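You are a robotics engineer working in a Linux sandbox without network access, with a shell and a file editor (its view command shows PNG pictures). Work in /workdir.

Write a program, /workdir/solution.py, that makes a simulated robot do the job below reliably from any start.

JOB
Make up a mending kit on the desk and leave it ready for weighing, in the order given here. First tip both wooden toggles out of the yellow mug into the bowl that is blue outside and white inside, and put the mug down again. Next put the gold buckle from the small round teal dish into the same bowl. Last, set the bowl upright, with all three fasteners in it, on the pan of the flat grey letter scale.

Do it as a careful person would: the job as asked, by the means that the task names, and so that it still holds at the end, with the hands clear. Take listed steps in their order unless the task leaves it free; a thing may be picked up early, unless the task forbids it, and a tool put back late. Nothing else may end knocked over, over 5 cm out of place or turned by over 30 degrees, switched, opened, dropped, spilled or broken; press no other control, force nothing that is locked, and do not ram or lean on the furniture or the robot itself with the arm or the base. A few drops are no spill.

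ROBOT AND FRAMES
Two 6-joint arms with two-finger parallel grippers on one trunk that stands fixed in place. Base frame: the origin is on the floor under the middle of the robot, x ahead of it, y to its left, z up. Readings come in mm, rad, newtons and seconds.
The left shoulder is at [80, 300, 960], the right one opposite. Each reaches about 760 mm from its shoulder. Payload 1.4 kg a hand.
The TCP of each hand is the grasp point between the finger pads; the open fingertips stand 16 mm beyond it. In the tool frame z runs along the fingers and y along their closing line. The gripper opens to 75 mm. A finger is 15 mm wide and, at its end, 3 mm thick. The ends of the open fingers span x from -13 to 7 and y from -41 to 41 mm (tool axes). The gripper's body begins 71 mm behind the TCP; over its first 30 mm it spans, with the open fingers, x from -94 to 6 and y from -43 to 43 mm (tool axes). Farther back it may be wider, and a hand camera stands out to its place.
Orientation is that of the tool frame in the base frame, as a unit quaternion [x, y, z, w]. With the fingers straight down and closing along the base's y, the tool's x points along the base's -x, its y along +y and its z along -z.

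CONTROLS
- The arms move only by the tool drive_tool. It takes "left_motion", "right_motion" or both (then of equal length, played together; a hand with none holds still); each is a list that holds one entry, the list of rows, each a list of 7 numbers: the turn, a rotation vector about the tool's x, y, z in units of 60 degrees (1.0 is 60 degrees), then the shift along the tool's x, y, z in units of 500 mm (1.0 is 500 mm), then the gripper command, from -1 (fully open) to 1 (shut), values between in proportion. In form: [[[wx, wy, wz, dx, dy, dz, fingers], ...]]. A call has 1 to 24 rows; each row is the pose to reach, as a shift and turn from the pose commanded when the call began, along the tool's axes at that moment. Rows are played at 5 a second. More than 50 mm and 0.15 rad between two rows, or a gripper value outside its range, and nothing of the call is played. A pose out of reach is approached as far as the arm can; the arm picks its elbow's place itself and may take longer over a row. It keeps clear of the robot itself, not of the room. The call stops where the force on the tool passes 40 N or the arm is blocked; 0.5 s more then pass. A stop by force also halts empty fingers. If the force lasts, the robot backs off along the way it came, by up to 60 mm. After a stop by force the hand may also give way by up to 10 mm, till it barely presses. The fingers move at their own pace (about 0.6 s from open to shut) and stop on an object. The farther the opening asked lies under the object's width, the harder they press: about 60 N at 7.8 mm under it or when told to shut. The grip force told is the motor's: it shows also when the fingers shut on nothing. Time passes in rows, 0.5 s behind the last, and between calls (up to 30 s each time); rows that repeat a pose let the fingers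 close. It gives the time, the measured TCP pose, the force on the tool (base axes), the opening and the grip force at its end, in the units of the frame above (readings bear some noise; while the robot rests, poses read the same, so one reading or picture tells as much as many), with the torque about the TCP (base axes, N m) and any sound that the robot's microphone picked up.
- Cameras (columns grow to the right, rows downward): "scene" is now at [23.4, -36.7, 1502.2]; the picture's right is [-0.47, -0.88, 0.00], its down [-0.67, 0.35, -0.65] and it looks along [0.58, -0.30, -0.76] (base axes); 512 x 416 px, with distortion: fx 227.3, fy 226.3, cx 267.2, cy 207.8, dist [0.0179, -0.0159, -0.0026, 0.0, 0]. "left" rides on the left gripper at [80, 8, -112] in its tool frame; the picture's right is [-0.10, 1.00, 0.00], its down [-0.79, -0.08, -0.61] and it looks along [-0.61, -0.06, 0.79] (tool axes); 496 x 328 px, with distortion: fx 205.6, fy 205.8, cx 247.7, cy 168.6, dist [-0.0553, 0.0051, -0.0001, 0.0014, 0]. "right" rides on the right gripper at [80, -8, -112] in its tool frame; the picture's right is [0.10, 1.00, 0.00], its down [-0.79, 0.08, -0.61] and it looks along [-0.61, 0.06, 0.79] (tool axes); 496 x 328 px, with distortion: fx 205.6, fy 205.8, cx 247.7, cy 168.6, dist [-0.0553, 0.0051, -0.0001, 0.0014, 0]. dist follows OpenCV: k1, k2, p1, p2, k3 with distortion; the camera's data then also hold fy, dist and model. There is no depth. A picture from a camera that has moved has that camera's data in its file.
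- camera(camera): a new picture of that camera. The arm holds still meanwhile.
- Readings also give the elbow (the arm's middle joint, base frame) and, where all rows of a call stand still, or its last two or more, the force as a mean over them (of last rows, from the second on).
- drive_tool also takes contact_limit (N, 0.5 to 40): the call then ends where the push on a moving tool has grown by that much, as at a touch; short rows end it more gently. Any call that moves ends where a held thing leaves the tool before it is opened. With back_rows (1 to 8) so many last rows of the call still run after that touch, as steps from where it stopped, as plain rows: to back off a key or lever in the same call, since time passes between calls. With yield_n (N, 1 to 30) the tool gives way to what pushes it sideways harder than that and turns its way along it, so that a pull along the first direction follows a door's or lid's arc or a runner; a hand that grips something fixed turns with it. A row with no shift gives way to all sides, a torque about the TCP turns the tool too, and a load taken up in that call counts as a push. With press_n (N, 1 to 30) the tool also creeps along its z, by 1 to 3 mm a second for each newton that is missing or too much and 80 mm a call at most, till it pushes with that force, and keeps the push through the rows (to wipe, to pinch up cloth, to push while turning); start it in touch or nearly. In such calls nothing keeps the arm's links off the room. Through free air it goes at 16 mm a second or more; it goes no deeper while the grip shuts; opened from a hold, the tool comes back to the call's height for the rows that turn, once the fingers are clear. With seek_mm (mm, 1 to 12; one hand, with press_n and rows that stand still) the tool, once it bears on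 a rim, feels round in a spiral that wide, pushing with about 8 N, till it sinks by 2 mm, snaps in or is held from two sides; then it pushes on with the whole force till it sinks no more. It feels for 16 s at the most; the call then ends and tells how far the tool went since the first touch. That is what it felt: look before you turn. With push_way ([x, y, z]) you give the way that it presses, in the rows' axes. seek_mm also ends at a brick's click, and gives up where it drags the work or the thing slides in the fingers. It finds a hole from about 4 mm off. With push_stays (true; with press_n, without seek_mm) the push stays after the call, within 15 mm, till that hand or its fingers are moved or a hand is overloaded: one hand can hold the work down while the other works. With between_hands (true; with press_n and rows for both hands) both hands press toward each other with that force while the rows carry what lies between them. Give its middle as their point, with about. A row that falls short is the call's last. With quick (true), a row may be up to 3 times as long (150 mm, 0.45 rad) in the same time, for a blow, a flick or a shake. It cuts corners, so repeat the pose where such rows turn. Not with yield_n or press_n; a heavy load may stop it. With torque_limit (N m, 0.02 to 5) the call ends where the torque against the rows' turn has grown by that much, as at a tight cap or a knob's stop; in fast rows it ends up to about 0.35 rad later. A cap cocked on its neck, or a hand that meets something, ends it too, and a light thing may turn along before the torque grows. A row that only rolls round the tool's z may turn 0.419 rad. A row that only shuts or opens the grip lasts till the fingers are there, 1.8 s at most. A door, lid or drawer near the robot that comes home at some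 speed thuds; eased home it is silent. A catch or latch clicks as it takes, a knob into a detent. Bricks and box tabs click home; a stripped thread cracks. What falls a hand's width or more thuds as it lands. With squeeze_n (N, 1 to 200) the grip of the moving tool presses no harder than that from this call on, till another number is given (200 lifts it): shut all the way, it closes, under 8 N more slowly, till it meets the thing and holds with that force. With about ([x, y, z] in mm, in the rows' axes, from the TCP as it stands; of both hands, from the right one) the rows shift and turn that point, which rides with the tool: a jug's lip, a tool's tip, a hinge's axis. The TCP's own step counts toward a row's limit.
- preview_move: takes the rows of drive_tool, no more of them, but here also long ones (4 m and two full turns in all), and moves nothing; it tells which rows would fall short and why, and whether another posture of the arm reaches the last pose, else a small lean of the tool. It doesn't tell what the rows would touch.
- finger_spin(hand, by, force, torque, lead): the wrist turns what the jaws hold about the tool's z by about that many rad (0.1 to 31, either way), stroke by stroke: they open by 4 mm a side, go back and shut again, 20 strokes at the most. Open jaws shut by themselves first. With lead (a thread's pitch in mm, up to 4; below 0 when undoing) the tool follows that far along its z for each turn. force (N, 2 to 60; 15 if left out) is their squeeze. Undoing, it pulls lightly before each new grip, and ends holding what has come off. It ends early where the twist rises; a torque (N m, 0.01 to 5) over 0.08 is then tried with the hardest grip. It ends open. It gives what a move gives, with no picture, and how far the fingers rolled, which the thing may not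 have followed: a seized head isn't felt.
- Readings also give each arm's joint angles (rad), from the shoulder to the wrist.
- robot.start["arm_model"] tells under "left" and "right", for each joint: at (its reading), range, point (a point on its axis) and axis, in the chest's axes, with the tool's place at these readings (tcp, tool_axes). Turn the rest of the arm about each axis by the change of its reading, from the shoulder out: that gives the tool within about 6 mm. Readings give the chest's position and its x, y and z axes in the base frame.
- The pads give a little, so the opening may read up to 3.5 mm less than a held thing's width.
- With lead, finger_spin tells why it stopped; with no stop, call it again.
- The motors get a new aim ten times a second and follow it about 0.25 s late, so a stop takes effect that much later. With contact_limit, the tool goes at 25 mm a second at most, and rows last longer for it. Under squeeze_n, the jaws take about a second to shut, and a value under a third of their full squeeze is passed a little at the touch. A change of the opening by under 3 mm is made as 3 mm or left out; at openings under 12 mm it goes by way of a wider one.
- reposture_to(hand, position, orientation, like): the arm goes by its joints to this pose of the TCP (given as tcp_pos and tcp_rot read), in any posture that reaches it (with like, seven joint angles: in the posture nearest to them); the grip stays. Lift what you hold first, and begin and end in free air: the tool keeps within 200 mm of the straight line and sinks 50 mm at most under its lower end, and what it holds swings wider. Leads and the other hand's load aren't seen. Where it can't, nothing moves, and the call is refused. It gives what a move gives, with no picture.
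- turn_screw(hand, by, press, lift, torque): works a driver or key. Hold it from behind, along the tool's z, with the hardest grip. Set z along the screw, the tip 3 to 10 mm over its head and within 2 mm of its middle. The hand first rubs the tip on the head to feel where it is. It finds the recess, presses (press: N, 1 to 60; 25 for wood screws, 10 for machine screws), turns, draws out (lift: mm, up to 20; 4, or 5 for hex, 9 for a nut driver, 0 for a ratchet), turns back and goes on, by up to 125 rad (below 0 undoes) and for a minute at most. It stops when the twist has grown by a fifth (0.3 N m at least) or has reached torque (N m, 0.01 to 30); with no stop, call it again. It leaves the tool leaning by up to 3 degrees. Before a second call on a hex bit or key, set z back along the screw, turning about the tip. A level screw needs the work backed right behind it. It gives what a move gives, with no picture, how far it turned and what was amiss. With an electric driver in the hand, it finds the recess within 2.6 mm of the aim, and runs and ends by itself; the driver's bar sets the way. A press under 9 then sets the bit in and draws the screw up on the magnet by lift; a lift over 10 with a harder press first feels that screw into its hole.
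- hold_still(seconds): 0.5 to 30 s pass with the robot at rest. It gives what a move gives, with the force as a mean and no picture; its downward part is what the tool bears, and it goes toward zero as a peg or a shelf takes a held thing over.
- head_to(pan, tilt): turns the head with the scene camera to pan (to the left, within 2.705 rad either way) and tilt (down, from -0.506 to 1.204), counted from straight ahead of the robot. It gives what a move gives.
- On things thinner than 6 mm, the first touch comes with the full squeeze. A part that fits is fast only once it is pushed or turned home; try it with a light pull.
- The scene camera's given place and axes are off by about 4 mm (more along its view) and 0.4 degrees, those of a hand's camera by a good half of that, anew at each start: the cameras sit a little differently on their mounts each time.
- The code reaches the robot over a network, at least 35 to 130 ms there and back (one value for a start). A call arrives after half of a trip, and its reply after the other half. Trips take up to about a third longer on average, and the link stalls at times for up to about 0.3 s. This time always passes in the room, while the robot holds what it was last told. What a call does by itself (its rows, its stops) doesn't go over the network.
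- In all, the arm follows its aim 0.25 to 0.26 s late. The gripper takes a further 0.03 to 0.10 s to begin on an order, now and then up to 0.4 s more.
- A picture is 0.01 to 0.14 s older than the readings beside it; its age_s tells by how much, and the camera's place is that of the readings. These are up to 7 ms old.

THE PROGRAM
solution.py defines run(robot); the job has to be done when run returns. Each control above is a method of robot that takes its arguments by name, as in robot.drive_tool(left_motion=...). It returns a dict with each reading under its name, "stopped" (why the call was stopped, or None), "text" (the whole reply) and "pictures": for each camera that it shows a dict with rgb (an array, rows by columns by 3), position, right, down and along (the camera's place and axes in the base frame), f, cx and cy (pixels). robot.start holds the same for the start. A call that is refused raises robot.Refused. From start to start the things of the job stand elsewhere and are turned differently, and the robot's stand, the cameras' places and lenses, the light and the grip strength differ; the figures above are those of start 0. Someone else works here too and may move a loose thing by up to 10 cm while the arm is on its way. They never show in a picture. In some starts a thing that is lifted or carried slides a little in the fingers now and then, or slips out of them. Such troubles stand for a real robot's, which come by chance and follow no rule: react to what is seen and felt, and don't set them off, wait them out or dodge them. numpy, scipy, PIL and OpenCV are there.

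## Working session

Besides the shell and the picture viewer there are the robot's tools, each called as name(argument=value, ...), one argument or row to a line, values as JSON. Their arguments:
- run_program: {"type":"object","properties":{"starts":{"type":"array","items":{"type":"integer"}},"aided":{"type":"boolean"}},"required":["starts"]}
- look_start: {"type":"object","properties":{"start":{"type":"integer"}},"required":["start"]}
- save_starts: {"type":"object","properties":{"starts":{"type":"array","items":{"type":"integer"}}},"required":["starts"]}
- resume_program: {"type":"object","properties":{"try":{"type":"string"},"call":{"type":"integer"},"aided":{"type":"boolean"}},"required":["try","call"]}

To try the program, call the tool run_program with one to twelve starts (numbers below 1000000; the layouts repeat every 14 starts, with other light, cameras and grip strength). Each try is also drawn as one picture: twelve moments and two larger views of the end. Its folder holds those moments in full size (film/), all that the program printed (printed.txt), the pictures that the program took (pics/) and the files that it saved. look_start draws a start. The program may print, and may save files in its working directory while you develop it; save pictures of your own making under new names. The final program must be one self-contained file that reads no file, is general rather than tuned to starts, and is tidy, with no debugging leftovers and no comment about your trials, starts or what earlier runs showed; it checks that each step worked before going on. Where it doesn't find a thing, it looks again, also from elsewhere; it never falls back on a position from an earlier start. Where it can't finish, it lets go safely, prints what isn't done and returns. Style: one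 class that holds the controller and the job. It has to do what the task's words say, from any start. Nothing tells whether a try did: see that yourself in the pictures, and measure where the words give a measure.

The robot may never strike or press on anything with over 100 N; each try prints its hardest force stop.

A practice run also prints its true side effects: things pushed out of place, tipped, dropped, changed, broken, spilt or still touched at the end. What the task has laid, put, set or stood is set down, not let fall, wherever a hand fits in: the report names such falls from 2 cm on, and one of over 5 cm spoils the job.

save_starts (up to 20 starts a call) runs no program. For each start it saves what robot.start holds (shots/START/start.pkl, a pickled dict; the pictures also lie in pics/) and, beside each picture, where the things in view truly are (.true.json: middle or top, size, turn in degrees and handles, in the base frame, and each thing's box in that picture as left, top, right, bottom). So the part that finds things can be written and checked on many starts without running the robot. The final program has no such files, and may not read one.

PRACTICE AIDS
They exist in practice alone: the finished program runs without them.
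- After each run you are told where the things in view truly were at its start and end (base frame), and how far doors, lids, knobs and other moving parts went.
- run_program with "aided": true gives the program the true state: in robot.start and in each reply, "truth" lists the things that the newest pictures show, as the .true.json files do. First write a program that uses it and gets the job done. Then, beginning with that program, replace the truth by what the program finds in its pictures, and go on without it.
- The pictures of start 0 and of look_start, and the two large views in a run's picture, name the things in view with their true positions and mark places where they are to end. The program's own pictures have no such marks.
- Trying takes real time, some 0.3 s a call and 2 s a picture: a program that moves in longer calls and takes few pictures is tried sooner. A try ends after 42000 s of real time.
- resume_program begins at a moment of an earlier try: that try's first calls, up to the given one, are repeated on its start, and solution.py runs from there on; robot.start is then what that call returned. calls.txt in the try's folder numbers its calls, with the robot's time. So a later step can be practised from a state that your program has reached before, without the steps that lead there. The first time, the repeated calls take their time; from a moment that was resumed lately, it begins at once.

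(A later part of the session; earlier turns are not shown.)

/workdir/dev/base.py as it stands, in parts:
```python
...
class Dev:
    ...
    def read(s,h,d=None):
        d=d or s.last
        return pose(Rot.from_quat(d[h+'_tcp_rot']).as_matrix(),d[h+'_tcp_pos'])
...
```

run_program(
  starts=[2012,2013,2014,2015,2016,2017,2018],
)

```text
start 2012: the program ran to its end; ended at 160 s after 96 calls; force stops 0; side effects: none; picture: runs/047_start2012/film.png
truly, at the start (base frame, mm): mug middle [437.0, -206.0, 807.0], turned -175.0 degrees; cereal bowl middle [433.0, -18.0, 794.0], turned -139.0 degrees; belt buckle middle [417.0, 194.0, 766.0], turned -175.0 degrees; letter scale pan top [656.0, -103.0, 778.0], turned -175.0 degrees; trinket dish middle [417.0, 194.0, 771.0], turned -175.0 degrees; thread spool middle [571.0, 359.0, 787.0], turned -132.0 degrees; sewing speed dial middle [615.0, 380.0, 875.0], turned to 0.0 degrees (shut 0.0, open 70.0); sewing machine switch middle [604.0, 347.0, 795.0], turned to -0.0 degrees (shut 0.0, open 20.0); stitch selector middle [615.0, 380.0, 965.0], turned to 0.0 degrees (shut 0.0, open 70.0); battery charger middle [684.0, -343.0, 776.0], turned -85.0 degrees; handwheel middle [696.0, 319.0, 975.0], turned to -0.0 degrees (shut 0.0, open 360.0); ink pad middle [491.0, -583.0, 766.0], turned -85.0 degrees; charger contact 1 middle [710.0, -308.0, 790.0], slid to -0.0 (shut 0.0, open 4.0); charger contact 2 middle [712.0, -329.0, 790.0], slid to -0.0 (shut 0.0, open 4.0); charger contact 3 middle [714.0, -351.0, 790.0], slid to -0.0 (shut 0.0, open 4.0); rubber stamp middle [571.0, -575.0, 794.0], turned -85.0 degrees
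truly, at the end (base frame, mm): mug middle [444.0, -206.0, 807.0], turned -176.0 degrees; cereal bowl middle [658.0, -106.0, 812.0], turned 106.0 degrees; wooden toggle middle [638.0, -121.0, 791.0], turned 126.0 degrees; wooden toggle middle [671.0, -115.0, 791.0], turned 141.0 degrees; belt buckle middle [642.0, -109.0, 795.0], turned -54.0 degrees; letter scale pan top [656.0, -103.0, 778.0], turned -175.0 degrees; trinket dish middle [423.0, 192.0, 771.0], turned -174.0 degrees; thread spool middle [571.0, 359.0, 787.0], turned -132.0 degrees; sewing machine switch middle [604.0, 347.0, 795.0], turned to -0.0 degrees (shut 0.0, open 20.0); handwheel middle [696.0, 319.0, 975.0], turned to -0.0 degrees (shut 0.0, open 360.0); battery charger middle [684.0, -343.0, 776.0], turned -85.0 degrees; letter scale middle [654.0, -85.0, 769.0], turned -175.0 degrees; flat battery middle [658.0, -441.0, 766.0], turned -171.0 degrees; letter scale tare button middle [591.0, -5.0, 779.0], slid to -0.0 (shut 0.0, open 2.0); ink pad middle [491.0, -583.0, 766.0], turned -85.0 degrees; winder spindle middle [689.0, 391.0, 1033.0], turned to 0.0 degrees (shut 0.0, open 360.0)
truly, parts that move: sewing speed dial turns from 0 (shut) to 70 (open) degrees: 0 at the start, 0 to 0 on the way, 0 at the end; sewing machine switch turns from 0 (shut) to 20 (open) degrees: -0 at the start, -0 to -0 on the way, -0 at the end; stitch selector turns from 0 (shut) to 70 (open) degrees: 0 at the start, 0 to 0 on the way, 0 at the end; handwheel turns from 0 (shut) to 360 (open) degrees: -0 at the start, -0 to -0 on the way, -0 at the end; charger contact 1 slides from 0 (shut) to 4 (open) mm: -0 at the start, -0 to -0 on the way, -0 at the end; charger contact 2 slides from 0 (shut) to 4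 (open) mm: -0 at the start, -0 to -0 on the way, -0 at the end; charger contact 3 slides from 0 (shut) to 4 (open) mm: -0 at the start, -0 to -0 on the way, -0 at the end; letter scale tare button slides from 0 (shut) to 2 (open) mm: -0 at the start, -0 to -0 on the way, -0 at the end
The mending kit stands on the scale.

start 2013: the program ran to its end; ended at 143 s after 93 calls; force stops 0; side effects: none; picture: runs/047_start2013/film.png
truly, at the start (base frame, mm): mug middle [599.0, -284.0, 807.0], turned -139.0 degrees; cereal bowl middle [457.0, -132.0, 794.0], turned 114.0 degrees; belt buckle middle [351.0, 30.0, 766.0], turned -139.0 degrees; letter scale pan top [718.0, -74.0, 778.0], turned -139.0 degrees; sewing speed dial middle [405.0, 297.0, 875.0], turned to 0.0 degrees (shut 0.0, open 70.0); sewing machine switch middle [416.0, 264.0, 795.0], turned to -0.0 degrees (shut 0.0, open 20.0); handwheel middle [507.0, 294.0, 975.0], turned to -0.0 degrees (shut 0.0, open 360.0); stitch selector middle [405.0, 297.0, 965.0], turned to 0.0 degrees (shut 0.0, open 70.0); thread spool middle [382.0, 255.0, 787.0], turned -97.0 degrees; empty bobbin middle [326.0, 312.0, 766.0], turned -139.0 degrees; trinket dish middle [351.0, 30.0, 771.0], turned -139.0 degrees; sewing machine middle [372.0, 451.0, 926.0], turned -49.0 degrees; letter scale tare button middle [608.0, -31.0, 779.0], slid to -0.0 (shut 0.0, open 2.0); stapler arm middle [752.0, 191.0, 801.0], turned to -0.0 degrees (shut 0.0, open 9.0); stapler middle [753.0, 192.0, 776.0], turned -129.0 degrees; sewing machine cord middle [661.0, 414.0, 775.0]
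truly, at the end (base frame, mm): mug middle [700.0, -277.0, 807.0], turned -136.0 degrees; cereal bowl middle [724.0, -73.0, 812.0], turned 96.0 degrees; belt buckle middle [743.0, -66.0, 799.0], turned 110.0 degrees; letter scale pan top [718.0, -74.0, 778.0], turned -139.0 degrees; sewing speed dial middle [405.0, 297.0, 875.0], turned to 0.0 degrees (shut 0.0, open 70.0); sewing machine switch middle [416.0, 264.0, 795.0], turned to -0.0 degrees (shut 0.0, open 20.0); handwheel middle [507.0, 294.0, 975.0], turned to -0.0 degrees (shut 0.0, open 360.0); stitch selector middle [405.0, 297.0, 965.0], turned to 0.0 degrees (shut 0.0, open 70.0); thread spool middle [382.0, 255.0, 787.0], turned -97.0 degrees; empty bobbin middle [326.0, 312.0, 766.0], turned -139.0 degrees; trinket dish middle [354.0, 32.0, 771.0], turned -140.0 degrees; sewing machine middle [372.0, 451.0, 926.0], turned -49.0 degrees; letter scale tare button middle [608.0, -31.0, 779.0], slid to -0.0 (shut 0.0, open 2.0); stapler arm middle [752.0, 191.0, 801.0], turned to -0.0 degrees (shut 0.0, open 9.0); stapler middle [753.0, 192.0, 776.0], turned -129.0 degrees; sewing machine cord middle [661.0, 414.0, 775.0]
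truly, parts that move: sewing speed dial turns from 0 (shut) to 70 (open) degrees: 0 at the start, 0 to 0 on the way, 0 at the end; sewing machine switch turns from 0 (shut) to 20 (open) degrees: -0 at the start, -0 to -0 on the way, -0 at the end; handwheel turns from 0 (shut) to 360 (open) degrees: -0 at the start, -0 to -0 on the way, -0 at the end; stitch selector turns from 0 (shut) to 70 (open) degrees: 0 at the start, 0 to 0 on the way, 0 at the end; letter scale tare button slides from 0 (shut) to 2 (open) mm: -0 at the start, -0 to -0 on the way, -0 at the end; stapler arm turns from 0 (shut) to 9 (open) degrees: -0 at the start, -0 to -0 on the way, -0 at the end; charger contact 1 slides from 0 (shut) to 4 (open) mm: -0 at the start, -0 to -0 on the way, -0 at the end; charger contact 2 slides from 0 (shut) to 4 (open) mm: -0 at the start, -0 to -0 on the way, -0 at the end
The mending kit stands on the scale.

start 2014: the program ran to its end; ended at 150 s after 97 calls; force stops 0; side effects: none; picture: runs/047_start2014/film.png
truly, at the start (base frame, mm): mug middle [663.0, -158.0, 807.0], turned -130.0 degrees; cereal bowl middle [561.0, -23.0, 794.0], turned -119.0 degrees; belt buckle middle [367.0, 112.0, 766.0], turned -130.0 degrees; letter scale pan top [746.0, 70.0, 778.0], turned -130.0 degrees; thread spool middle [361.0, 339.0, 787.0], turned -87.0 degrees; stitch selector middle [377.0, 384.0, 965.0], turned to 0.0 degrees (shut 0.0, open 70.0); sewing machine switch middle [393.0, 353.0, 795.0], turned to -0.0 degrees (shut 0.0, open 20.0); empty bobbin middle [296.0, 386.0, 766.0], turned -130.0 degrees; handwheel middle [478.0, 398.0, 975.0], turned to -0.0 degrees (shut 0.0, open 360.0); sewing machine middle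 [319.0, 530.0, 926.0], turned -40.0 degrees; trinket dish middle [367.0, 112.0, 771.0], turned -130.0 degrees; stapler middle [737.0, 337.0, 776.0], turned -120.0 degrees; stapler arm middle [737.0, 336.0, 801.0], turned to -0.0 degrees (shut 0.0, open 9.0)
truly, at the end (base frame, mm): mug middle [659.0, -160.0, 807.0], turned -124.0 degrees; cereal bowl middle [747.0, 68.0, 812.0], turned -92.0 degrees; belt buckle middle [757.0, 79.0, 788.0], turned 164.0 degrees; letter scale pan top [746.0, 70.0, 778.0], turned -130.0 degrees; thread spool middle [361.0, 339.0, 787.0], turned -87.0 degrees; sewing speed dial middle [377.0, 384.0, 875.0], turned to 0.0 degrees (shut 0.0, open 70.0); stitch selector middle [377.0, 384.0, 965.0], turned to 0.0 degrees (shut 0.0, open 70.0); empty bobbin middle [296.0, 386.0, 766.0], turned -130.0 degrees; trinket dish middle [369.0, 107.0, 771.0], turned -130.0 degrees; sewing machine middle [319.0, 530.0, 926.0], turned -40.0 degrees; letter scale tare button middle [631.0, 94.0, 779.0], slid to -0.0 (shut 0.0, open 2.0); stapler middle [737.0, 337.0, 776.0], turned -120.0 degrees
truly, parts that move: stitch selector turns from 0 (shut) to 70 (open) degrees: 0 at the start, 0 to 0 on the way, 0 at the end; sewing machine switch turns from 0 (shut) to 20 (open) degrees: -0 at the start, -0 to -0 on the way, -0 at the end; handwheel turns from 0 (shut) to 360 (open) degrees: -0 at the start, -0 to -0 on the way, -0 at the end; stapler arm turns from 0 (shut) to 9 (open) degrees: -0 at the start, -0 to -0 on the way, -0 at the end; sewing speed dial turns from 0 (shut) to 70 (open) degrees: 0 at the start, 0 to 0 on the way, 0 at the end; needle bar slides from 0 (shut) to 22 (open) mm: 0.3 at the start, 0.3 to 0.3 on the way,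 0.3 at the end; presser bar slides from 0 (shut) to 16 (open) mm: 0 at the start, 0 to 0 on the way, 0 at the end; charger contact 1 slides from 0 (shut) to 4 (open) mm: -0 at the start, -0 to -0 on the way, -0 at the end
The mending kit stands on the scale.

start 2015: the program ran to its end; ended at 157 s after 97 calls; force stops 0; side effects: none; picture: runs/047_start2015/film.png
truly, at the start (base frame, mm): mug middle [461.0, -151.0, 807.0], turned 177.0 degrees; cereal bowl middle [494.0, 90.0, 794.0], turned -84.0 degrees; belt buckle middle [502.0, 247.0, 766.0], turned 177.0 degrees; letter scale pan top [693.0, -82.0, 778.0], turned 177.0 degrees; trinket dish middle [502.0, 247.0, 771.0], turned 177.0 degrees; ink pad middle [457.0, -531.0, 766.0], turned -93.0 degrees; rubber stamp middle [537.0, -536.0, 794.0], turned -93.0 degrees; battery charger middle [684.0, -324.0, 776.0], turned -93.0 degrees; thread spool middle [680.0, 387.0, 787.0], turned -141.0 degrees; charger contact 2 middle [714.0, -315.0, 790.0], slid to -0.0 (shut 0.0, open 4.0); charger contact 1 middle [715.0, -293.0, 790.0], slid to -0.0 (shut 0.0, open 4.0); sewing machine switch middle [711.0, 371.0, 795.0], turned to -0.0 degrees (shut 0.0, open 20.0); stitch selector middle [727.0, 402.0, 965.0], turned to 0.0 degrees (shut 0.0, open 70.0); letter scale tare button middle [644.0, 25.0, 779.0], slid to -0.0 (shut 0.0, open 2.0); payment slip middle [645.0, -562.0, 760.0], turned -93.0 degrees; letter scale middle [694.0, -64.0, 769.0], turned 177.0 degrees
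truly, at the end (base frame, mm): mug middle [454.0, -150.0, 807.0], turned 177.0 degrees; cereal bowl middle [702.0, -84.0, 812.0], turned -140.0 degrees; wooden toggle middle [686.0, -79.0, 791.0], turned -2.0 degrees; wooden toggle middle [709.0, -67.0, 791.0], turned 148.0 degrees; belt buckle middle [702.0, -100.0, 788.0], turned 13.0 degrees; letter scale pan top [693.0, -82.0, 778.0], turned 177.0 degrees; trinket dish middle [502.0, 247.0, 771.0], turned 177.0 degrees; ink pad middle [457.0, -531.0, 766.0], turned -93.0 degrees; flat battery middle [644.0, -417.0, 766.0], turned -180.0 degrees; battery charger middle [684.0, -324.0, 776.0], turned -93.0 degrees; rubber stamp middle [537.0, -536.0, 794.0], turned -93.0 degrees; thread spool middle [680.0, 387.0, 787.0], turned -141.0 degrees; flat battery middle [642.0, -445.0, 766.0], turned 171.0 degrees; sewing machine switch middle [711.0, 371.0, 795.0], turned to -0.0 degrees (shut 0.0, open 20.0); letter scale tare button middle [644.0, 25.0, 779.0], slid to -0.0 (shut 0.0, open 2.0); sewing speed dial middle [726.0, 402.0, 875.0], turned to 0.0 degrees (shut 0.0, open 70.0)
truly, parts that move: charger contact 2 slides from 0 (shut) to 4 (open) mm: -0 at the start, -0 to -0 on the way, -0 at the end; charger contact 1 slides from 0 (shut) to 4 (open) mm: -0 at the start, -0 to -0 on the way, -0 at the end; sewing machine switch turns from 0 (shut) to 20 (open) degrees: -0 at the start, -0 to -0 on the way, -0 at the end; stitch selector turns from 0 (shut) to 70 (open) degrees: 0 at the start, 0 to 0 on the way, 0 at the end; letter scale tare button slides from 0 (shut) to 2 (open) mm: -0 at the start, -0 to -0 on the way, -0 at the end; handwheel turns from 0 (shut) to 360 (open) degrees: -0 at the start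, -0 to -0 on the way, -0 at the end; charger contact 3 slides from 0 (shut) to 4 (open) mm: -0 at the start, -0 to -0 on the way, -0 at the end; sewing speed dial turns from 0 (shut) to 70 (open) degrees: 0 at the start, 0 to 0 on the way, 0 at the end
The mending kit stands on the scale.

start 2016: the program ran to its end; ended at 142 s after 85 calls; force stops 0; side effects: none; picture: runs/047_start2016/film.png
truly, at the start (base frame, mm): mug middle [564.0, -308.0, 807.0], turned -142.0 degrees; cereal bowl middle [438.0, -146.0, 794.0], turned -140.0 degrees; belt buckle middle [329.0, 16.0, 766.0], turned -142.0 degrees; letter scale pan top [691.0, -102.0, 778.0], turned -142.0 degrees; stitch selector middle [394.0, 281.0, 965.0], turned to 0.0 degrees (shut 0.0, open 70.0); winder spindle middle [450.0, 330.0, 1033.0], turned to 0.0 degrees (shut 0.0, open 360.0); sewing speed dial middle [394.0, 281.0, 875.0], turned to 0.0 degrees (shut 0.0, open 70.0); handwheel middle [495.0, 273.0, 975.0], turned to -0.0 degrees (shut 0.0, open 360.0); sewing machine middle [366.0, 436.0, 926.0], turned -52.0 degrees; thread spool middle [369.0, 240.0, 787.0], turned -99.0 degrees; sewing machine switch middle [403.0, 248.0, 795.0], turned to -0.0 degrees (shut 0.0, open 20.0); empty bobbin middle [315.0, 299.0, 766.0], turned -142.0 degrees; trinket dish middle [329.0, 16.0, 771.0], turned -142.0 degrees; spares drawer middle [521.0, 584.0, 1225.0], slid to 0.0 (shut 0.0, open 126.0); button tray middle [666.0, 412.0, 1215.0], turned -52.0 degrees; sewing machine cord middle [654.0, 388.0, 775.0]
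truly, at the end (base frame, mm): mug middle [569.0, -307.0, 807.0], turned -136.0 degrees; cereal bowl middle [703.0, -102.0, 812.0], turned -152.0 degrees; belt buckle middle [725.0, -103.0, 795.0], turned 69.0 degrees; letter scale pan top [691.0, -102.0, 778.0], turned -142.0 degrees; stitch selector middle [394.0, 281.0, 965.0], turned to 0.0 degrees (shut 0.0, open 70.0); winder spindle middle [450.0, 330.0, 1033.0], turned to 0.0 degrees (shut 0.0, open 360.0); sewing speed dial middle [394.0, 281.0, 875.0], turned to 0.0 degrees (shut 0.0, open 70.0); handwheel middle [495.0, 273.0, 975.0], turned to -0.0 degrees (shut 0.0, open 360.0); sewing machine middle [366.0, 436.0, 926.0], turned -52.0 degrees; thread spool middle [369.0, 240.0, 787.0], turned -99.0 degrees; sewing machine switch middle [403.0, 248.0, 795.0], turned to -0.0 degrees (shut 0.0, open 20.0); empty bobbin middle [315.0, 299.0, 766.0], turned -142.0 degrees; trinket dish middle [334.0, 19.0, 771.0], turned -142.0 degrees; spares drawer middle [521.0, 584.0, 1225.0], slid to 0.0 (shut 0.0, open 126.0); button tray middle [666.0, 412.0, 1215.0], turned -52.0 degrees; sewing machine cord middle [654.0, 388.0, 775.0]
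truly, parts that move: stitch selector turns from 0 (shut) to 70 (open) degrees: 0 at the start, 0 to 0 on the way, 0 at the end; winder spindle turns from 0 (shut) to 360 (open) degrees: 0 at the start, 0 to 0 on the way, 0 at the end; sewing speed dial turns from 0 (shut) to 70 (open) degrees: 0 at the start, 0 to 0 on the way, 0 at the end; handwheel turns from 0 (shut) to 360 (open) degrees: -0 at the start, -0 to -0 on the way, -0 at the end; sewing machine switch turns from 0 (shut) to 20 (open) degrees: -0 at the start, -0 to -0 on the way, -0 at the end; spares drawer slides from 0 (shut) to 126 (open) mm: 0 at the start, 0 to 0 on the way, 0 at the end; letter scale tare button slides from 0 (shut) to 2 (open) mm: -0 at the start, -0 to -0 on the way, -0 at the end; charger contact 1 slides from 0 (shut) to 4 (open) mm: -0 at the start, -0 to -0 on the way, -0 at the end
The mending kit stands on the scale.

start 2017: the program ran to its end; ended at 145 s after 88 calls; force stops 0; side effects: none; picture: runs/047_start2017/film.png
truly, at the start (base frame, mm): mug middle [600.0, -203.0, 807.0], turned -138.0 degrees; cereal bowl middle [460.0, -95.0, 794.0], turned 116.0 degrees; belt buckle middle [345.0, 105.0, 766.0], turned -138.0 degrees; letter scale pan top [714.0, 11.0, 778.0], turned -138.0 degrees; thread spool middle [369.0, 330.0, 787.0], turned -95.0 degrees; sewing machine switch middle [403.0, 340.0, 795.0], turned to -0.0 degrees (shut 0.0, open 20.0); sewing speed dial middle [391.0, 373.0, 875.0], turned to 0.0 degrees (shut 0.0, open 70.0); trinket dish middle [345.0, 105.0, 771.0], turned -138.0 degrees; stitch selector middle [391.0, 373.0, 965.0], turned to 0.0 degrees (shut 0.0, open 70.0); handwheel middle [493.0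, 372.0, 975.0], turned to -0.0 degrees (shut 0.0, open 360.0); empty bobbin middle [312.0, 386.0, 766.0], turned -138.0 degrees; sewing machine middle [354.0, 525.0, 926.0], turned -48.0 degrees; letter scale tare button middle [603.0, 51.0, 779.0], slid to -0.0 (shut 0.0, open 2.0); stapler middle [742.0, 277.0, 776.0], turned -128.0 degrees; stapler arm middle [741.0, 276.0, 801.0], turned to -0.0 degrees (shut 0.0, open 9.0); letter scale middle [702.0, 24.0, 769.0], turned -138.0 degrees
truly, at the end (base frame, mm): mug middle [604.0, -200.0, 807.0], turned -138.0 degrees; cereal bowl middle [706.0, 13.0, 812.0], turned 155.0 degrees; letter scale pan top [714.0, 11.0, 778.0], turned -138.0 degrees; trinket dish middle [346.0, 100.0, 771.0], turned -137.0 degrees; thread spool middle [369.0, 330.0, 787.0], turned -95.0 degrees; sewing speed dial middle [391.0, 373.0, 875.0], turned to 0.0 degrees (shut 0.0, open 70.0); stitch selector middle [391.0, 373.0, 965.0], turned to 0.0 degrees (shut 0.0, open 70.0); empty bobbin middle [312.0, 386.0, 766.0], turned -138.0 degrees; letter scale tare button middle [603.0, 51.0, 779.0], slid to -0.0 (shut 0.0, open 2.0); sewing machine middle [354.0, 525.0, 926.0], turned -48.0 degrees; letter scale middle [702.0, 24.0, 769.0], turned -138.0 degrees; stapler middle [742.0, 277.0, 776.0], turned -128.0 degrees; stapler arm middle [741.0, 276.0, 801.0], turned to -0.0 degrees (shut 0.0, open 9.0); bobbin cover middle [210.0, 577.0, 830.0], slid to 0.0 (shut 0.0, open 28.0); sewing machine cord middle [644.0, 497.0, 775.0]; wound bobbin middle [218.0, 584.0, 822.0], turned -138.0 degrees
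truly, parts that move: sewing machine switch turns from 0 (shut) to 20 (open) degrees: -0 at the start, -0 to -0 on the way, -0 at the end; sewing speed dial turns from 0 (shut) to 70 (open) degrees: 0 at the start, 0 to 0 on the way, 0 at the end; stitch selector turns from 0 (shut) to 70 (open) degrees: 0 at the start, 0 to 0 on the way, 0 at the end; handwheel turns from 0 (shut) to 360 (open) degrees: -0 at the start, -0 to -0 on the way, -0 at the end; letter scale tare button slides from 0 (shut) to 2 (open) mm: -0 at the start, -0 to -0 on the way, -0 at the end; stapler arm turns from 0 (shut) to 9 (open) degrees: -0 at the start, -0 to -0 on the way, -0 at the end; charger contact 1 slides from 0 (shut) to 4 (open) mm: -0 at the start, -0 to -0 on the way, -0 at the end; charger contact 2 slides from 0 (shut) to 4 (open) mm: -0 at the start, -0 to -0 on the way, -0 at the end
The mending kit stands on the scale.

start 2018: the program ran to its end; ended at 148 s after 90 calls; force stops 0; side effects: none; picture: runs/047_start2018/film.png
truly, at the start (base frame, mm): mug middle [581.0, -204.0, 807.0], turned -140.0 degrees; cereal bowl middle [411.0, -40.0, 794.0], turned -62.0 degrees; belt buckle middle [338.0, 114.0, 766.0], turned -140.0 degrees; letter scale pan top [703.0, 5.0, 778.0], turned -140.0 degrees; thread spool middle [372.0, 338.0, 787.0], turned -97.0 degrees; sewing machine switch middle [406.0, 347.0, 795.0], turned to -0.0 degrees (shut 0.0, open 20.0); stitch selector middle [396.0, 380.0, 965.0], turned to 0.0 degrees (shut 0.0, open 70.0); empty bobbin middle [317.0, 396.0, 766.0], turned -140.0 degrees; handwheel middle [498.0, 375.0, 975.0], turned to -0.0 degrees (shut 0.0, open 360.0); trinket dish middle [338.0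, 114.0, 771.0], turned -140.0 degrees; sewing machine middle [365.0, 534.0, 926.0], turned -50.0 degrees; letter scale tare button middle [595.0, 49.0, 779.0], slid to -0.0 (shut 0.0, open 2.0); stapler middle [743.0, 270.0, 776.0], turned -130.0 degrees; stapler arm middle [742.0, 268.0, 801.0], turned to -0.0 degrees (shut 0.0, open 9.0); letter scale middle [692.0, 18.0, 769.0], turned -140.0 degrees
truly, at the end (base frame, mm): mug middle [586.0, -201.0, 807.0], turned -138.0 degrees; cereal bowl middle [702.0, 0.0, 812.0], turned -13.0 degrees; letter scale pan top [703.0, 5.0, 778.0], turned -140.0 degrees; thread spool middle [372.0, 338.0, 787.0], turned -97.0 degrees; sewing speed dial middle [396.0, 380.0, 875.0], turned to 0.0 degrees (shut 0.0, open 70.0); stitch selector middle [396.0, 380.0, 965.0], turned to 0.0 degrees (shut 0.0, open 70.0); empty bobbin middle [317.0, 396.0, 766.0], turned -140.0 degrees; trinket dish middle [338.0, 113.0, 771.0], turned -140.0 degrees; sewing machine middle [365.0, 534.0, 926.0], turned -50.0 degrees; letter scale tare button middle [595.0, 49.0, 779.0], slid to -0.0 (shut 0.0, open 2.0); letter scale middle [692.0, 18.0, 769.0], turned -140.0 degrees; sewing machine cord middle [654.0, 493.0, 775.0]; stapler middle [743.0, 270.0, 776.0], turned -130.0 degrees; stapler arm middle [742.0, 268.0, 801.0], turned to -0.0 degrees (shut 0.0, open 9.0)
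truly, parts that move: sewing machine switch turns from 0 (shut) to 20 (open) degrees: -0 at the start, -0 to -0 on the way, -0 at the end; stitch selector turns from 0 (shut) to 70 (open) degrees: 0 at the start, 0 to 0 on the way, 0 at the end; handwheel turns from 0 (shut) to 360 (open) degrees: -0 at the start, -0 to -0 on the way, -0 at the end; letter scale tare button slides from 0 (shut) to 2 (open) mm: -0 at the start, -0 to -0 on the way, -0 at the end; stapler arm turns from 0 (shut) to 9 (open) degrees: -0 at the start, -0 to -0 on the way, -0 at the end; charger contact 1 slides from 0 (shut) to 4 (open) mm: -0 at the start, -0 to -0 on the way, -0 at the end; charger contact 2 slides from 0 (shut) to 4 (open) mm: -0 at the start, -0 to -0 on the way, -0 at the end; sewing speed dial turns from 0 (shut) to 70 (open) degrees: 0 at the start, 0 to 0 on the way, 0 at the end
The mending kit stands on the scale.
```

```bash
cd /workdir; cat > ends.py <<'EOF'
import sys,glob,json,cv2,numpy as np
cols=[]
for d in sorted(glob.glob(f'runs/{sys.argv[1]}*')):
    P=sorted(glob.glob(d+'/pics/*.png'));h=[p for p in P if 'scene' not in p][-1];s=[p for p in P if 'scene' in p][-1]
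    a=cv2.resize(cv2.imread(h)[:230,60:440],(380,230));b=cv2.imread(s)[70:320,70:450]
    cv2.putText(a,d[-4:],(4,18),0,.6,(0,255,255),2);cols.append(np.vstack([a,b]))
cols+=[cols[0]*0]*(-len(cols)%4)
cv2.imwrite('v/a.png',np.vstack([np.hstack(cols[i:i+4]) for i in range(0,len(cols),4)]))
EOF
python3 ends.py 047
```

```text
(no output)
```

View /workdir/v/a.png

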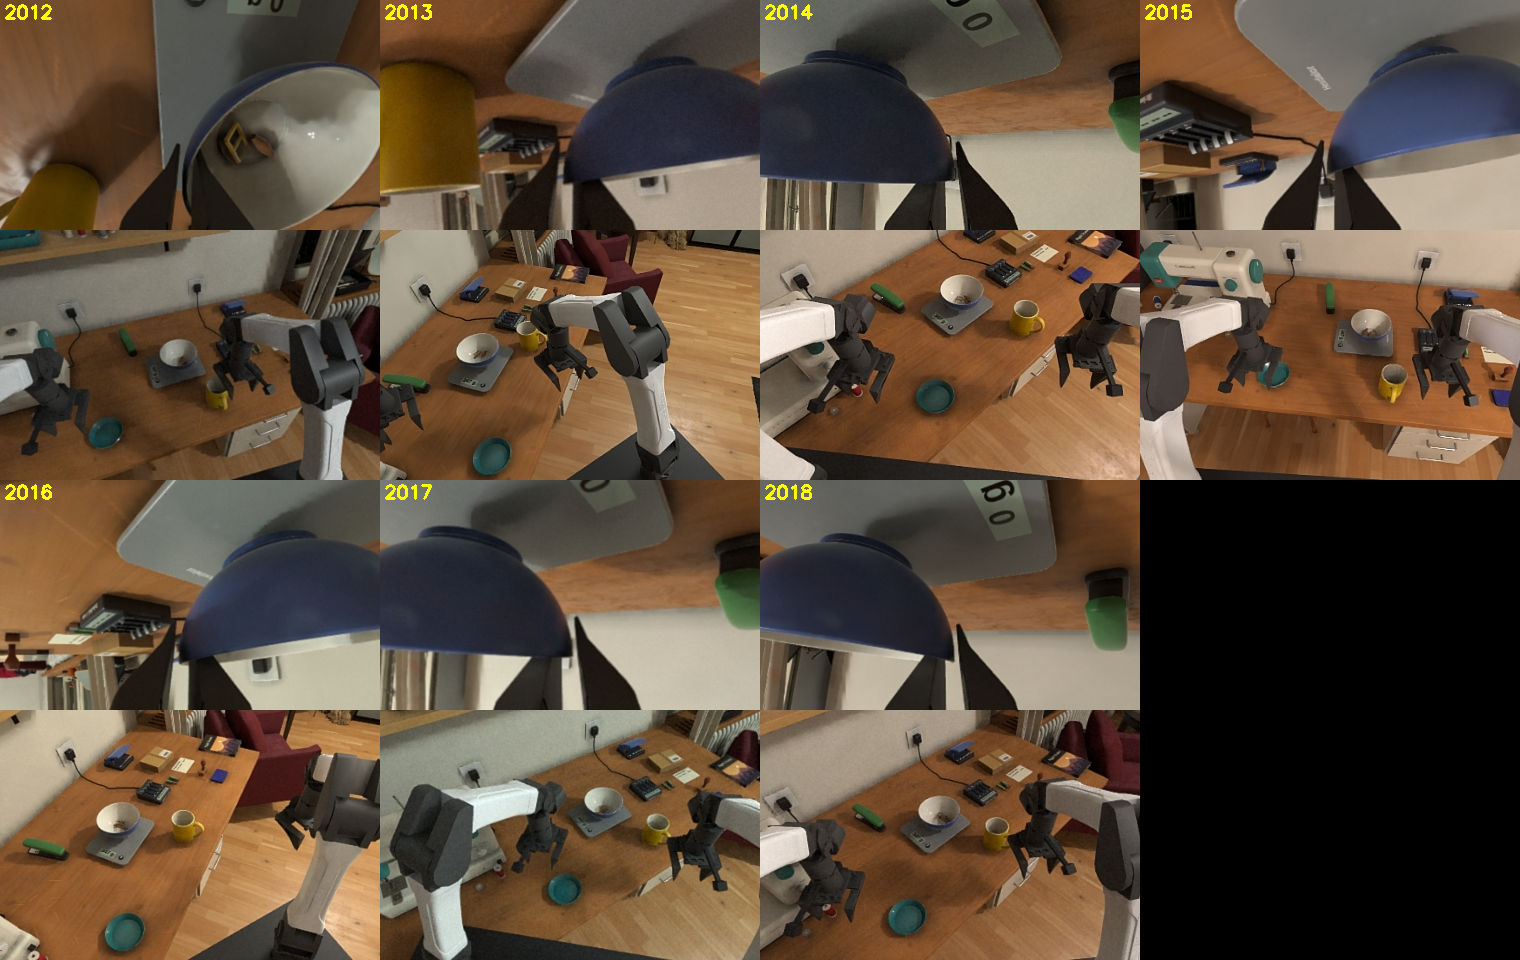

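```bash
cd /workdir && cat > ends2.py <<'EOF'
import sys,glob,json,cv2,numpy as np
cols=[]
for d in sorted(glob.glob(f'runs/{sys.argv[1]}*')):
    P=sorted(glob.glob(d+'/pics/*.png'));H=[p for p in P if 'scene' not in p][-7:]
    def white(p):
        im=cv2.imread(p)[60:170,190:310].astype(float);return (im.min(2)/(im.max(2)+1)>.55).mean()*.6-json.load(open(p[:-3]+'json'))['along'][2]
    h=max(H[1:-2] if len(sys.argv)<4 else H[:-2],key=white)
    a=cv2.resize(cv2.imread(h)[30:180,173:323],(215,215),interpolation=cv2.INTER_CUBIC);cv2.putText(a,d[-4:]+' '+h.split('/')[-1][:3],(4,18),0,.6,(255,0,0),2);cols.append(a)
rows=[np.hstack(cols)]
if len(sys.argv)>2 and sys.argv[2]!='-':
    P=sorted(glob.glob(f'runs/{sys.argv[1]}_start{sys.argv[2]}/pics/*.png'))[3:8];w=rows[0].shape[1]//5
    r=np.hstack([cv2.putText(cv2.resize(cv2.imread(p),(w,230)),p.split('/')[-1][:-4],(4,18),0,.6,(0,255,255),2) for p in P]);rows.append(cv2.resize(r,(rows[0].shape[1],230)))
cv2.imwrite('v/a.png',np.vstack(rows))
EOF
python3 ends2.py 047 2013
```

```text
(no output)
```

View /workdir/v/a.png

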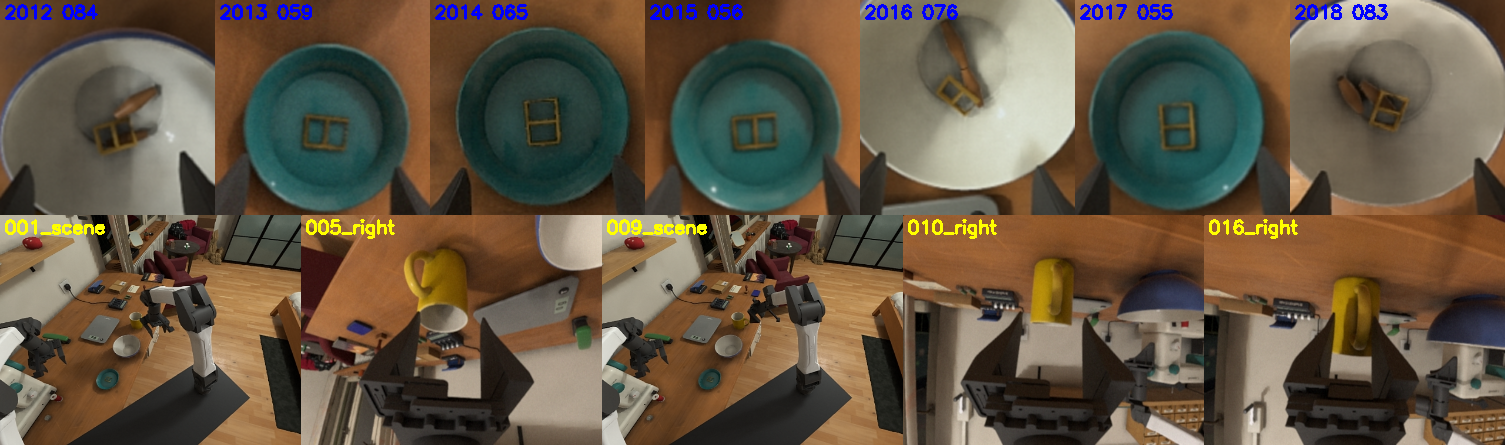

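```bash
cd /workdir && python3 - <<'EOF'
s=open('ends2.py').read()
s=s.replace("return (im.min(2)","return -3*(im[...,2]<im[...,1]*.8).mean()+(im.min(2)")
s=s.replace("/pics/*.png'))[3:8];w=rows[0].shape[1]//5","/pics/*_scene.png'))[1:];w=rows[0].shape[1]//len(P)").replace("cv2.resize(cv2.imread(p),(w,230))","cv2.resize(cv2.imread(p)[120:280,150:310],(w,230))")
open('ends2.py','w').write(s)
EOF
python3 ends2.py 047 2013; ls runs/047_start2013/pics/*.png | xargs -n1 basename | sed 's/.png//' | tr '\n' ' '
```

```text
000_left 000_right 000_scene 001_scene 005_right 009_scene 010_right 016_right 020_right 024_scene 025_right 034_right 044_right 045_scene 047_right 050_right 054_right 058_scene 059_right 076_scene 085_right 087_right 090_scene 091_right 098_right 102_scene 103_right 113_scene 
```

View /workdir/v/a.png

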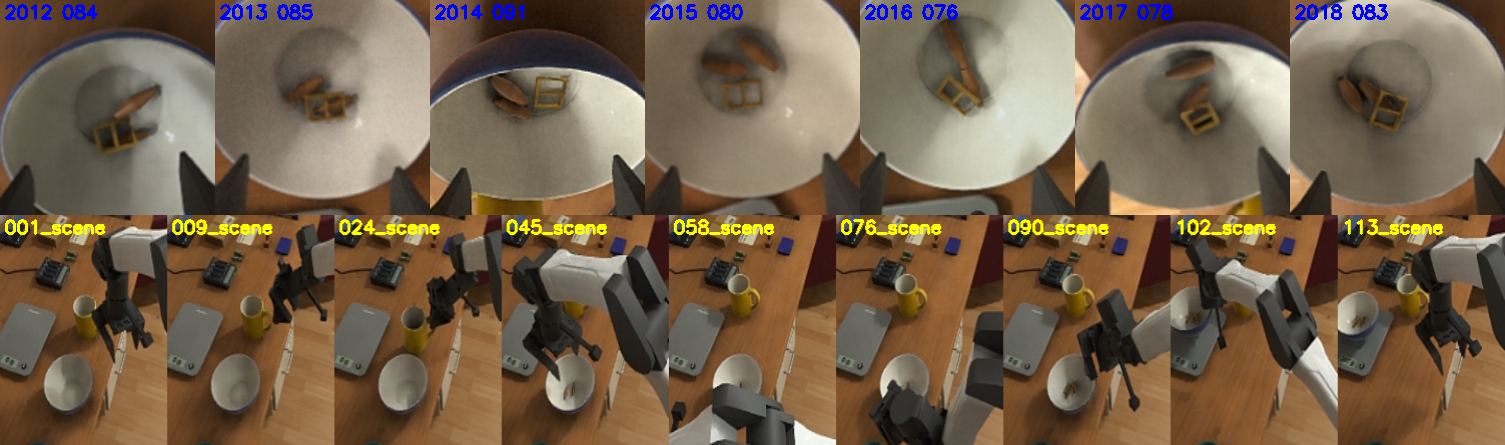

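```bash
cd /workdir && for n in 016 020 034 044 047; do python3 -c "
import json;p=json.load(open('runs/047_start2013/pics/${n}_right.json'));print('$n',p['position'],[round(a,2) for a in p['along']])"; done; cmp solution.py solution_final2.py && echo same
```

```text
016 [484.1, -429.0, 833.2] [0.63, 0.78, -0.01]
020 [483.9, -427.2, 853.8] [0.62, 0.78, -0.01]
034 [482.8, -427.6, 851.7] [0.63, 0.78, 0.01]
044 [373.0, -183.1, 989.9] [0.65, 0.38, -0.66]
047 [454.6, -296.2, 945.0] [0.92, 0.15, -0.36]
same
```

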